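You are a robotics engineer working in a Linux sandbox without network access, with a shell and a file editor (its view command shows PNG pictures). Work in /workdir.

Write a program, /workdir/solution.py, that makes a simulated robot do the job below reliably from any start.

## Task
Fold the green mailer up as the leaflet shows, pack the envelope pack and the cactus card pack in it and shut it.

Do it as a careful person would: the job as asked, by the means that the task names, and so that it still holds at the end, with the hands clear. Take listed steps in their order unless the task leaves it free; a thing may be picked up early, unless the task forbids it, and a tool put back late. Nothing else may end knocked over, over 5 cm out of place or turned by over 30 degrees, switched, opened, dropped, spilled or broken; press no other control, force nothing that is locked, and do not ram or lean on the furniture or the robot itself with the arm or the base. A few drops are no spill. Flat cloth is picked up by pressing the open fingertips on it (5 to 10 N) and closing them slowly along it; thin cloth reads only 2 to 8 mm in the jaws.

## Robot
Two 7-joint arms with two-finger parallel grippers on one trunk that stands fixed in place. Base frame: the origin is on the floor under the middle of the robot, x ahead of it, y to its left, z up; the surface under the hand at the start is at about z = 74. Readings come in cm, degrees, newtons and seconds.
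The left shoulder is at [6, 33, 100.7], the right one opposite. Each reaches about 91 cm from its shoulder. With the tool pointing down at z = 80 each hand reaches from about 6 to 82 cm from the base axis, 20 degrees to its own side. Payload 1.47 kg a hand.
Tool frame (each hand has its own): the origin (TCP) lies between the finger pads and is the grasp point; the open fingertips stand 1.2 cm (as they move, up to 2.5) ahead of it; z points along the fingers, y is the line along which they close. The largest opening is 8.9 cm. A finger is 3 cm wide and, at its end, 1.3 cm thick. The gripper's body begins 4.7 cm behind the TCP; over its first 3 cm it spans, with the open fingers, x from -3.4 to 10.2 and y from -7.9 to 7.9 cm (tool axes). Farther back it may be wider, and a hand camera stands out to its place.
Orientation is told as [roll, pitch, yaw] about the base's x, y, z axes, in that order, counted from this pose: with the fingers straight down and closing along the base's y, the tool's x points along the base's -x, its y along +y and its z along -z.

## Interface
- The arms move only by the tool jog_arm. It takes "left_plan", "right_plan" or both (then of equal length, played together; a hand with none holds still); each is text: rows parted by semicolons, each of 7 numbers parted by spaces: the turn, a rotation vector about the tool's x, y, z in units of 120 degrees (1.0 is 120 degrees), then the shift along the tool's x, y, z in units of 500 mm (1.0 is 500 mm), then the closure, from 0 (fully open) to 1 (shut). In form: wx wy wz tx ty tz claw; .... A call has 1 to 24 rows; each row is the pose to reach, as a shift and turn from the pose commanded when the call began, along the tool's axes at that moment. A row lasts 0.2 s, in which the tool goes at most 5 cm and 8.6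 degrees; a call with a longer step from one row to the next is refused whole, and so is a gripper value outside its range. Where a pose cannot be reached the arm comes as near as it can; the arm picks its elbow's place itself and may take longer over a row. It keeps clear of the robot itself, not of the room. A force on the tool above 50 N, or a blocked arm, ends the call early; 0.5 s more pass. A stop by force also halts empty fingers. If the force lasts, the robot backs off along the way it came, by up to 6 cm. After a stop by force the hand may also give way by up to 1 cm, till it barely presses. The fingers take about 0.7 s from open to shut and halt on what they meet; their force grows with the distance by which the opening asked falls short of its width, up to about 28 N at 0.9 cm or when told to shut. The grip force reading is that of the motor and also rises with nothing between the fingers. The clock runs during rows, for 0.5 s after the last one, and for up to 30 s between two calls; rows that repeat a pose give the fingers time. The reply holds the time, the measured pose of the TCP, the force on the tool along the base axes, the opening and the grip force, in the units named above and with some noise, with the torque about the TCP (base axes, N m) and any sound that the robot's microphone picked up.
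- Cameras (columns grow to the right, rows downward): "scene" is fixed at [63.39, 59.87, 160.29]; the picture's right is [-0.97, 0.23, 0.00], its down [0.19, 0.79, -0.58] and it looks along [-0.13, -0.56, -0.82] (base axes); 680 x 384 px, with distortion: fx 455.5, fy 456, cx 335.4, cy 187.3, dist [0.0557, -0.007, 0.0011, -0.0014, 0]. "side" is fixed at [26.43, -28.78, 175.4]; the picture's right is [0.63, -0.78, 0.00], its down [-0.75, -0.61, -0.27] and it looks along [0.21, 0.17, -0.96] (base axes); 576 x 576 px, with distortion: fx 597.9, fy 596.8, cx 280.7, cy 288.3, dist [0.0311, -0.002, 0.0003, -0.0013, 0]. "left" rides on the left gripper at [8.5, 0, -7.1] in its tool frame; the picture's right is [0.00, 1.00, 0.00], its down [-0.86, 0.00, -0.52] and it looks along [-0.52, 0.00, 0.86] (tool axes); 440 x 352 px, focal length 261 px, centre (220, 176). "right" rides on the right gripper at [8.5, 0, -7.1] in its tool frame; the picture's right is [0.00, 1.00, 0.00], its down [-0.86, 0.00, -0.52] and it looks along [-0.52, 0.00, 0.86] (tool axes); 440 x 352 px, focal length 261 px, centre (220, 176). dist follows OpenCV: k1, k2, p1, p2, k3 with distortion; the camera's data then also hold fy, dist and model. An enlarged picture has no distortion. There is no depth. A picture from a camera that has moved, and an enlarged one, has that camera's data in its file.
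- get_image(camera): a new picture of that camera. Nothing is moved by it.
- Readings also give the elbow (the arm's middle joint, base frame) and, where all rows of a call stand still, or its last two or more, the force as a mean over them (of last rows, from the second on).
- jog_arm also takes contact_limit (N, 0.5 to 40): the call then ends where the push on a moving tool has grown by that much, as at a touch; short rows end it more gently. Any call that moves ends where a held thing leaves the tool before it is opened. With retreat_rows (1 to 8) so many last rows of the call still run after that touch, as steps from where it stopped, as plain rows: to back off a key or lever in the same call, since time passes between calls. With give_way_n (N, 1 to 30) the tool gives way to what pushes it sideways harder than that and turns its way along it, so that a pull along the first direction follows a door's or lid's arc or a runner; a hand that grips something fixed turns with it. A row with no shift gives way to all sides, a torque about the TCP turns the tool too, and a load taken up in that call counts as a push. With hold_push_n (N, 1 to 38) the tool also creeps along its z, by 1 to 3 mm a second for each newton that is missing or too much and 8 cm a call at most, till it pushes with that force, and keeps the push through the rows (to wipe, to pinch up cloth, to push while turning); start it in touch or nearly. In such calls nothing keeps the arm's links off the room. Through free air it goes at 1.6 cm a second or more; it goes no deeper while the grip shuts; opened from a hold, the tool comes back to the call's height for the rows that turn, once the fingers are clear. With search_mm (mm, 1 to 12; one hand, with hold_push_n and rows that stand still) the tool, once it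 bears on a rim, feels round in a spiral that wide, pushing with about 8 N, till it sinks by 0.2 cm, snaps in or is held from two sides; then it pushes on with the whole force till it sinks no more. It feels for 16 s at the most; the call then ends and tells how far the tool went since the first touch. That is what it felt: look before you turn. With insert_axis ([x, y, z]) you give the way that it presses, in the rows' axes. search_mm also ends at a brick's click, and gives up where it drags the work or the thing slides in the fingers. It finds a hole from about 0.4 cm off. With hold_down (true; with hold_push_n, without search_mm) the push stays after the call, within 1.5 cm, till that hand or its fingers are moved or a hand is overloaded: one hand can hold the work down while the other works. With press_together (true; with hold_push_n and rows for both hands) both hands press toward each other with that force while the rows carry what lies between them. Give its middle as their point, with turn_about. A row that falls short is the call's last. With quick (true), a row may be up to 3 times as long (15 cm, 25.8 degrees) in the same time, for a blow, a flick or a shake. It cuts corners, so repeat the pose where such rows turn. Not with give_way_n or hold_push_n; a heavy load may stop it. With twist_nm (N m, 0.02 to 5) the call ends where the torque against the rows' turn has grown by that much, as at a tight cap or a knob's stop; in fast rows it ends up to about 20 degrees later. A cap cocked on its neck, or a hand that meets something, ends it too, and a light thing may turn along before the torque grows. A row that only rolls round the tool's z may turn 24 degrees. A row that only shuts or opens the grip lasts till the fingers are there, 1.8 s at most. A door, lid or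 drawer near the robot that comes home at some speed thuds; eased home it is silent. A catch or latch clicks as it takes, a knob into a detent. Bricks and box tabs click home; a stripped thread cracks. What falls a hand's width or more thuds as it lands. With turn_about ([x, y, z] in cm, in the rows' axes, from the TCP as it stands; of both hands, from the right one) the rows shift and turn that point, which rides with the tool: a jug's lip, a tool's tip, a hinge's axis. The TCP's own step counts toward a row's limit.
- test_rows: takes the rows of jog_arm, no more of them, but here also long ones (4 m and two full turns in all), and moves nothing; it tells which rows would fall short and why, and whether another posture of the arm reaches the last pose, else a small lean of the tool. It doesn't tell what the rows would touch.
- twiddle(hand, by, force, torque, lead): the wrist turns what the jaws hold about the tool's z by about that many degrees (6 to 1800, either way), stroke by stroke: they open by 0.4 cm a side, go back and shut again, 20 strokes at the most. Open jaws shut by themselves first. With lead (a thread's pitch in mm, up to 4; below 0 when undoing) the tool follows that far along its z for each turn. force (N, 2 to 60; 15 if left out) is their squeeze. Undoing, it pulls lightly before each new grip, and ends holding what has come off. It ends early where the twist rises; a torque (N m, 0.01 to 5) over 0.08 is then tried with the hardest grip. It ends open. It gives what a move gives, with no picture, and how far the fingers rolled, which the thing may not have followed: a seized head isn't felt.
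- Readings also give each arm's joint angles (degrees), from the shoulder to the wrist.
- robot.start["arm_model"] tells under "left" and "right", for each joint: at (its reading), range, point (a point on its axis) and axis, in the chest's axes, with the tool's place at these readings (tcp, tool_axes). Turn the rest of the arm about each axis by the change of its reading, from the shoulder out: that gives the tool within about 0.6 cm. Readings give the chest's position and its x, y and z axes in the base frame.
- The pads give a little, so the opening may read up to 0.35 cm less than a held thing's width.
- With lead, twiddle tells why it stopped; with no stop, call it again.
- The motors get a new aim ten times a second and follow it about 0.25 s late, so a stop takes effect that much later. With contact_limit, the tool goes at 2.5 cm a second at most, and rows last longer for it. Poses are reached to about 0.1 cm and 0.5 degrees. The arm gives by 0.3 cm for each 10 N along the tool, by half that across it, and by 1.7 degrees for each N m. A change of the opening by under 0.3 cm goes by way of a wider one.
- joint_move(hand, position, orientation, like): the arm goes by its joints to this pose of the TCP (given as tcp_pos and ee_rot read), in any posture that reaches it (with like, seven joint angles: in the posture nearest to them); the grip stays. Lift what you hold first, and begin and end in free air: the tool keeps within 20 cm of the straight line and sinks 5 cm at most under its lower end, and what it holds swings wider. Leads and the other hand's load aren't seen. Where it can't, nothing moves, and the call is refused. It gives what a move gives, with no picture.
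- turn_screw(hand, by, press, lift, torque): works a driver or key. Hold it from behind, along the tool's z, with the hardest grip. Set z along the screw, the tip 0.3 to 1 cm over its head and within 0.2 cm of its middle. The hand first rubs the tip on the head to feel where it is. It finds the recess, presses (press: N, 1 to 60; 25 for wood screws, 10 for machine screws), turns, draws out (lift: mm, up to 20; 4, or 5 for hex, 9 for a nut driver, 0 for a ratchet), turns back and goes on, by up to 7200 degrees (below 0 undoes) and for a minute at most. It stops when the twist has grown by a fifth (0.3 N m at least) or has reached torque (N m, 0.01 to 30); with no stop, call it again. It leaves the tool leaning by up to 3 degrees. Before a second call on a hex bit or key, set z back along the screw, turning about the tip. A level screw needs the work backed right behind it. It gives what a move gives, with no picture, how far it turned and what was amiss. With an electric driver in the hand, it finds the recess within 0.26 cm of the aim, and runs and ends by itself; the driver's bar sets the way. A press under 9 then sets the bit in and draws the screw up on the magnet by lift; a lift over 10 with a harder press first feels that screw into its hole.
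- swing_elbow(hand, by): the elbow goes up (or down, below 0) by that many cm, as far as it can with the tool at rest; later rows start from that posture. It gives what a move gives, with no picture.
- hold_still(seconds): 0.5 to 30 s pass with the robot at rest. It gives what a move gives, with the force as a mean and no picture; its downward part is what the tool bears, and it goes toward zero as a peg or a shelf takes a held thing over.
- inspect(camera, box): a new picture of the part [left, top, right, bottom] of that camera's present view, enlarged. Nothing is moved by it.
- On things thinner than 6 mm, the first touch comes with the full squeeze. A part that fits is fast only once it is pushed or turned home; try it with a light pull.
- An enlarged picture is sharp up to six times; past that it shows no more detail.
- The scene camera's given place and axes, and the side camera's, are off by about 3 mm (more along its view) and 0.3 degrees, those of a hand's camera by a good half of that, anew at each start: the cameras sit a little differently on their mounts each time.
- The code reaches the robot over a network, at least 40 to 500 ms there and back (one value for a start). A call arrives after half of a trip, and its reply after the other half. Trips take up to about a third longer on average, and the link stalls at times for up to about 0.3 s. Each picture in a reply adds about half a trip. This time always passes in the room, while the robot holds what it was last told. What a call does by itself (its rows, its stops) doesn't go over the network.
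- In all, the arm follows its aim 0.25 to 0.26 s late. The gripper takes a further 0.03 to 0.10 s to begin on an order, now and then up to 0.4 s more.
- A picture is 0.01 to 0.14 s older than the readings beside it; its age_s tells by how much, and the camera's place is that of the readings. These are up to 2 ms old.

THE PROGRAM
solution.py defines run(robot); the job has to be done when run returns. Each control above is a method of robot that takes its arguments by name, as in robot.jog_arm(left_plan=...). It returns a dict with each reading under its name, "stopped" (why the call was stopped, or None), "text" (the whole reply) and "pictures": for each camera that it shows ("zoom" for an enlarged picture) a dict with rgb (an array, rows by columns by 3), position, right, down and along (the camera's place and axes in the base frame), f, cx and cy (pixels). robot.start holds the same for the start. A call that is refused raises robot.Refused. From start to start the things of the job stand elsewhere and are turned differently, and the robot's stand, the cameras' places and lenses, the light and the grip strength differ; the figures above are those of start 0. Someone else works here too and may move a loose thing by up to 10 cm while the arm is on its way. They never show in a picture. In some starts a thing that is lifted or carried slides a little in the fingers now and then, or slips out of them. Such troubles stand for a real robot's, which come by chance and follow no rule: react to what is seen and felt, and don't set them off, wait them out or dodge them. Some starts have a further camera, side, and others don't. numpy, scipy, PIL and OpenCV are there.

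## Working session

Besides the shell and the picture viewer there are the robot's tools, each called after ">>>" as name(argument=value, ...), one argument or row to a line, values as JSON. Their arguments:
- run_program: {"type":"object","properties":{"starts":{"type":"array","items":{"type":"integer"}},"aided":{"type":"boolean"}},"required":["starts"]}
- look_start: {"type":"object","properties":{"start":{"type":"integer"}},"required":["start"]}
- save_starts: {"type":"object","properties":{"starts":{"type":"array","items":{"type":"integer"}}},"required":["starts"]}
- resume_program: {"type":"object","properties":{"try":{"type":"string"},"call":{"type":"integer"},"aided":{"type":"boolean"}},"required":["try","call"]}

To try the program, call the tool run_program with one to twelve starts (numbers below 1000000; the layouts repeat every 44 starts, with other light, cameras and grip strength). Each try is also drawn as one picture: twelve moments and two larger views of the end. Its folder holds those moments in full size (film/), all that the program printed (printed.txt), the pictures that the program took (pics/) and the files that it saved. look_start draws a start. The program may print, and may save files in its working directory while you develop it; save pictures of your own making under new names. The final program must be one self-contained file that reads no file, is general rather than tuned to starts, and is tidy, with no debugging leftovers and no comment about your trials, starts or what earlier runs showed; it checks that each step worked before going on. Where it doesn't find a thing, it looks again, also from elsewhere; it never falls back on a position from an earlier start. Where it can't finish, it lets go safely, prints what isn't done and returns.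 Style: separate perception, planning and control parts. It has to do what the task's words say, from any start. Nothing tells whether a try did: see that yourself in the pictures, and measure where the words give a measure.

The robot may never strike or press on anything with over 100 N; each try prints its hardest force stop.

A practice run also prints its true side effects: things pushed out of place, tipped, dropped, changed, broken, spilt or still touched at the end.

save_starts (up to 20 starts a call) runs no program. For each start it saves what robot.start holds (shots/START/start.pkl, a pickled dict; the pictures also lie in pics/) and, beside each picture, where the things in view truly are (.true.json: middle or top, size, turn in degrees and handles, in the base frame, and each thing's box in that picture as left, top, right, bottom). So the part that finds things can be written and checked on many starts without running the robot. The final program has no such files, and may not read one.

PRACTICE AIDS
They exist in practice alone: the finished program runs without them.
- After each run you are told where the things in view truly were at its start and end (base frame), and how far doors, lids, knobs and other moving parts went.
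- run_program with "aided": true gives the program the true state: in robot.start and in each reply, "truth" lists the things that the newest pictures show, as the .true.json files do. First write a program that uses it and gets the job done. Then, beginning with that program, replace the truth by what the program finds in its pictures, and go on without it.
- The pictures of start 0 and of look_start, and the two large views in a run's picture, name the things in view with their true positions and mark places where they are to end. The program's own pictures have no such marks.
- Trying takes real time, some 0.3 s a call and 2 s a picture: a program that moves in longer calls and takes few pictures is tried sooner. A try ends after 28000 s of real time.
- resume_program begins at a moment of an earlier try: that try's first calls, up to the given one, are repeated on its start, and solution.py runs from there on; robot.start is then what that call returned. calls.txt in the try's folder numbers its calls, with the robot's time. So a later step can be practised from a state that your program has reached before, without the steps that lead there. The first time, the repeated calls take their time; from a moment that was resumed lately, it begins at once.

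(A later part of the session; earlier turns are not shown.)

```bash
cd /workdir; cut -c1-170 runs/043_start10/log.txt; tail -22 runs/039_start10/log.txt | cut -c1-250
```

```text
[45.   3.1 74. ] -90.57293869768348
rocked t=312 L[-11.1   1.9   2.3] F[-0.1 -0.   2.8] w0.2 R[23.5 -2.  10.6] F[ 0.1  0.1 -1. ] w4.2 [45.0, 3.8, 77.7] -89.0 24 lbe=73 low=24 lfe=76 bw=84 fw=86 lid=-6  
tilt t=314 R[15.2 -2.1 11.5] F[ 1.1 -0.7  0. ] w4.2 riw=4 rwt=5 row=21 rfe=76 rbe=73  
fold t=315 R[11.4 -1.9 10.9] F[ 0.3 -0.5 -0.4] w4.2 [44.5, 4.4, 77.9] -93.0 25 lbe=77 rwt=2 riw=1 row=40 rfe=78 rbe=81  
down t=318 L[-10.1   2.1   2.8] F[-1.4  0.1  7.6] w0.2 R[11.1 -1.9  5.8] F[-0.4 -0.  -0.4] w4.2 [44.4, 3.8, 74.3] -96.0 1 lbe=80 low=10 row=83 rfe=88 rbe=89  
up t=319 R[ 8.3 -2.1  5.7] F[ 2.1 -1.7  1.5] w4.6 [ 52  11 -31 150 118  52 -76] [44.2, 4.0, 74.2] -98.0 1 rwt=31 lbe=82 row=91 riw=11 rfe=96 rbe=104  
flap t=320 R[ 7.5 -2.1  5.3] F[ 1.5 -0.1  3.7] w4.0 [ 63   7 -22 143 104  12 -54] rwt=73 riw=24 rfe=98  
flap t=322 R[ 7.5 -1.9  3.9] F[-0.2  1.8  1.6] w3.6 [ 93  14 -48 146  33   8  17] rwt=72 riw=71 row=88 rfe=89 rbe=89  
flap t=323 R[ 8.1 -2.   2.5] F[-1.2  0.2  0.8] w2.4 [104  23 -58 142  24  16  27] rwt=69 riw=103 fw=82  
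start t=322.7 [ 9.01 -0.22  2.52] [-1.2  0.1  0.8] w2.42 g1 ow 89.4 top 69.2 in 102.7 yaw -97.0 
raised t=323.7 [ 7.82 -1.94  3.36] [-1.1  0.8  1. ] w2.42 g0 ow 88.7 top 62.3 in 91.1 yaw -99.0 
shut t=324.9 [ 8.77 -1.94  3.29] [-1.9  3.1 -0.2] w0.68 g12 ow 89.9 top 67.7 in 112.4 yaw -98.0 
slide t=326.1 [ 8.85 -1.9   3.25] [-0.7  2.4  3.7] w0.68 g11 ow 89.9 top 67.8 in 112.3 yaw -98.0 
slide t=327.3 [ 8.84 -1.9   3.26] [ 1.8 -1.3 12.5] w0.68 g12 ow 90.0 top 68.0 in 112.1 yaw -98.0 
slide t=328.4 [ 8.79 -1.89  3.03] [ 4.6 -3.  17.9] w0.68 g12 ow 90.4 top 71.4 in 108.8 yaw -98.0 
slide t=329.6 [ 8.72 -1.81  2.79] [ 3.3 -2.3 17.6] w0.68 g12 ow 90.2 top 75.0 in 105.3 yaw -98.0 
slide t=330.7 [ 8.72 -1.66  2.57] [ 3.6 -2.1 18.1] w0.68 g12 ow 90.1 top 79.5 in 100.9 yaw -98.0 
wait t=334.3 [ 8.7  -1.66  2.53] [ 3.6 -1.5 17.6] w0.68 g11 ow 90.0 top 82.6 in 97.8 yaw -98.0 
loose t=336.1 [ 8.71 -1.62  2.51] [-0.2  0.2  0.2] w0.98 g0 ow 89.6 top 81.1 in 98.1 yaw -98.0 
raised t=337.2 [ 8.67 -2.04  3.32] [-0.6  0.4  0.1] w0.98 g0 ow 89.6 top 81.0 in 98.3 yaw -98.0 
shut t=338.0 [ 8.78 -1.94  3.37] [-2.5  2.6  0.1] w0.67 g27 ow 89.6 top 81.0 in 99.4 yaw -98.0 
slide t=339.1 [ 8.73 -1.88  3.19] [-0.7  0.2  5.7] w0.67 g27 ow 89.6 top 81.2 in 99.2 yaw -98.0 
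slide t=340.3 [ 8.72 -1.88  3.18] [ 1.3 -0.4 10.1] w0.67 g28 ow 89.8 top 81.1 in 99.3 yaw -98.0 
slide t=341.4 [ 8.69 -1.87  3.17] [ 4.9 -5.6 21.8] w0.67 g28 ow 90.1 top 81.3 in 99.1 yaw -98.0 
slide t=342.6 [ 8.66 -1.96  3.25] [ 5.4 -7.9 30.9] w0.67 g28 ow 90.3 top 82.0 in 98.4 yaw -98.0 
   SOUND t=343.7 heard: click, click
slide t=343.7 [ 8.66 -1.78  3.2 ] [  8.7 -10.6  38.2] w0.67 g28 ow 90.4 top 87.5 in 93.0 yaw -98.0 heard: click, click
wait t=347.2 [ 8.63 -1.73  3.17] [  8.8 -10.   38.3] w0.67 g28 ow 90.3 top 87.9 in 92.5 yaw -98.0 
loose t=349.3 [ 8.8  -1.87  3.  ] [ 0.3 -0.2  0.2] w0.92 g0 ow 89.5 top 87.0 in 92.3 yaw -98.0 
raised t=350.5 [ 8.71 -1.88  3.38] [-0.3 -0.6  0.2] w0.92 g0 ow 89.5 top 86.9 in 92.4 yaw -98.0 
off t=352.4 [ 8.62 -2.04 11.08] [ 0.4 -0.9 -0.3] w3.01 g0 ow 89.5 top 86.9 in 92.4 yaw -98.0 
touch t=363.2 [ 8.75 -1.57  6.38] [-0.3  0.   0.3] w0.03 g22 ow 89.5 top 86.9 in 92.4 yaw -98.0 
down t=364.7 [ 8.74 -1.56  6.37] [ 0.4 -0.5  2.5] w0.03 g22 ow 89.5 top 86.9 in 92.4 yaw -98.0 
down t=366.3 [ 8.73 -1.57  6.36] [ 0.8 -1.2  4.6] w0.03 g21 ow 89.6 top 86.9 in 92.4 yaw -98.0 
down t=367.8 [ 8.53 -1.55  6.34] [ 1.1 -2.6  8.5] w0.03 g22 ow 90.2 top 86.9 in 92.4 yaw -98.0 
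down t=369.4 [ 8.51 -1.54  6.34] [ 1.6 -4.1 12.5] w0.03 g22 ow 90.4 top 86.8 in 92.4 yaw -98.0 
up t=370.9 [ 8.61 -1.37  7.58] [0.4 0.5 0.3] w0.03 g22 ow 89.5 top 86.8 in 92.5 yaw -97.0 
later t=374.5 [ 8.6  -1.37  7.57] [-0.  -0.  -0.1] w0.03 g21 ow 89.5 top 86.8 in 92.5 yaw -97.0 
pull t=378.6 [ 7.47 -1.45  4.78] [-1.7  0.4 -0. ] w0.03 g22 ow 89.5 top 86.8 in 92.5 yaw -95.0 
pull t=379.9 [ 7.64 -1.52  4.93] [-3.4  1.4 -0.1] w0.03 g22 ow 89.5 top 86.8 in 92.5 yaw -95.0 
pull t=381.3 [ 7.8  -1.42  4.83] [-3.9  1.5 -0.4] w0.03 g22 ow 89.5 top 86.8 in 92.5 yaw -95.0 
pull t=382.6 [ 8.02 -1.5   4.88] [-6.   2.1 -0.1] w0.03 g22 ow 89.5 top 86.8 in 92.5 yaw -95.0 
end t=384.6 [ 6.64 -1.49  9.72] [-0.6  1.3 -0.3] w0.03 g22 ow 89.5 top 86.8 in 92.5 yaw -95.0 
   snap 
84.0 -6.4
lid held t=426 L[-7.2  8.1 13.6] F[ 0.4 -0.1  0.1] w0.2 [-37  22  36 126  65  62  56]  
tuck t=434 L[-7.   8.1 13.5] F[ 0.6 -1.7 -0.5] w0.2 [-37  22  35 126  64  62  56] R[ 5.3  4.9 17.9] F[0.5 0.3 3.2] w0.0 [-36  31  60 119  56  47  57] [44.6, 6.4, 74.2] -85.0 1 llw=3 tf=117 lid=-6  
off t=436 R[14.2  6.4 24.8] F[-0.4  0.1 -0.8] w0.0 [45.1, 6.2, 74.1] -83.0 0 llw=1 tf=59  
wing t=440 R[ 9.1  7.1 13.4] F[1.1 0.9 0.4] w4.4 [-33  42  51 109  43  54  71] rlw=82  
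pinched t=443 L[-7.1  8.2 13.5] F[1.1 2.1 1.3] w0.2 R[ 5.4  7.9 13.2] F[-1.2 -1.6  0.4] w0.6 rlw=172  
wing t=449 L[-8.9  7.  13.4] F[-1.1  0.2 -0.2] w4.5 [-40  20  35 128  65  64  54] llw=92 liw=59 lwt=51  
pinched t=452 L[-5.6  7.7 13.3] F[-0.7  1.3 -0.2] w0.7 R[ 5.6  7.9 13.2] F[0.  0.1 1.1] w0.6 llw=172 lid=-8 lwt=50  
   snap 
lowered t=455 L[-5.7  1.2 11.1] F[ 1.9  0.  -0.2] w0.7 [-38   6  41 154 110  60 -29] R[ 5.5  1.1 11.2] F[-0.7 -0.6  2.7] w0.6 [-55  68  82 137  75   3 -23] [45.5, 6.0, 74.1] -82.0 0 liw=64 lid=46 lbe=85 lwt=54  
let go t=459 R[15.9 -0.7 13.5] F[-0.5 -0.4 -0.5] w2.0 lfe=80 low=40 rlw=103 bw=88  
tucked t=468 L[-5.6  0.3  9.8] F[0.  2.9 3.1] w0.7 [-41  12  42 157 116  63 -51] R[-1.5 -5.   8.4] F[-1.2 -2.   0.6] w0.0 [-49 -37 103 139 129  29  77] [45.7, 6.0, 74.1] -80.0 0 tf=113 liw=79 lid=59 lwt=41  
tucked t=470 L[-5.6 -0.   9. ] F[-0.5  2.4 23.2] w0.7 [-41  18  39 158 118  67 -68] R[-1.7 -5.8  7.8] F[ 0.1 -1.3  0.4] w0.0 [-48 -38 104 140 131  29  76] tf=102 liw=96 lfe=83 lwt=24 lid=68 low=42 bw=86  
on top t=473 L[-5.6 -0.2  8.8] F[ 0.7  1.8 13.6] w0.7 R[ 0.  -1.5 11. ] F[ 1.1 -0.4  7.4] w0.0 liw=65 tf=94 lid=70 lfe=88 lwt=56 low=38  
   snap 
let go t=477 L[-16.   -3.1  10.2] F[ 0.4  0.1 -0.3] w2.0 R[ 0.  -1.7 10.7] F[ 0.3 -0.3  0.9] w0.0 [45.5, 6.5, 74.1] -78.0 0 lid=72 liw=57 lwt=49 fw=84 lfe=76 llw=103 low=29  
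down t=479 R[ 0.  -2.6  7.4] F[0.2 0.6 0.5] w0.0 lid=90 tf=88  
shut t=483 R[ 0.  -2.6  6.4] F[ 0.1 -0.6  4.7] w0.0 lid=96 tf=82  
off t=501 low=32 lbe=79  
   snap 
   snap 
```

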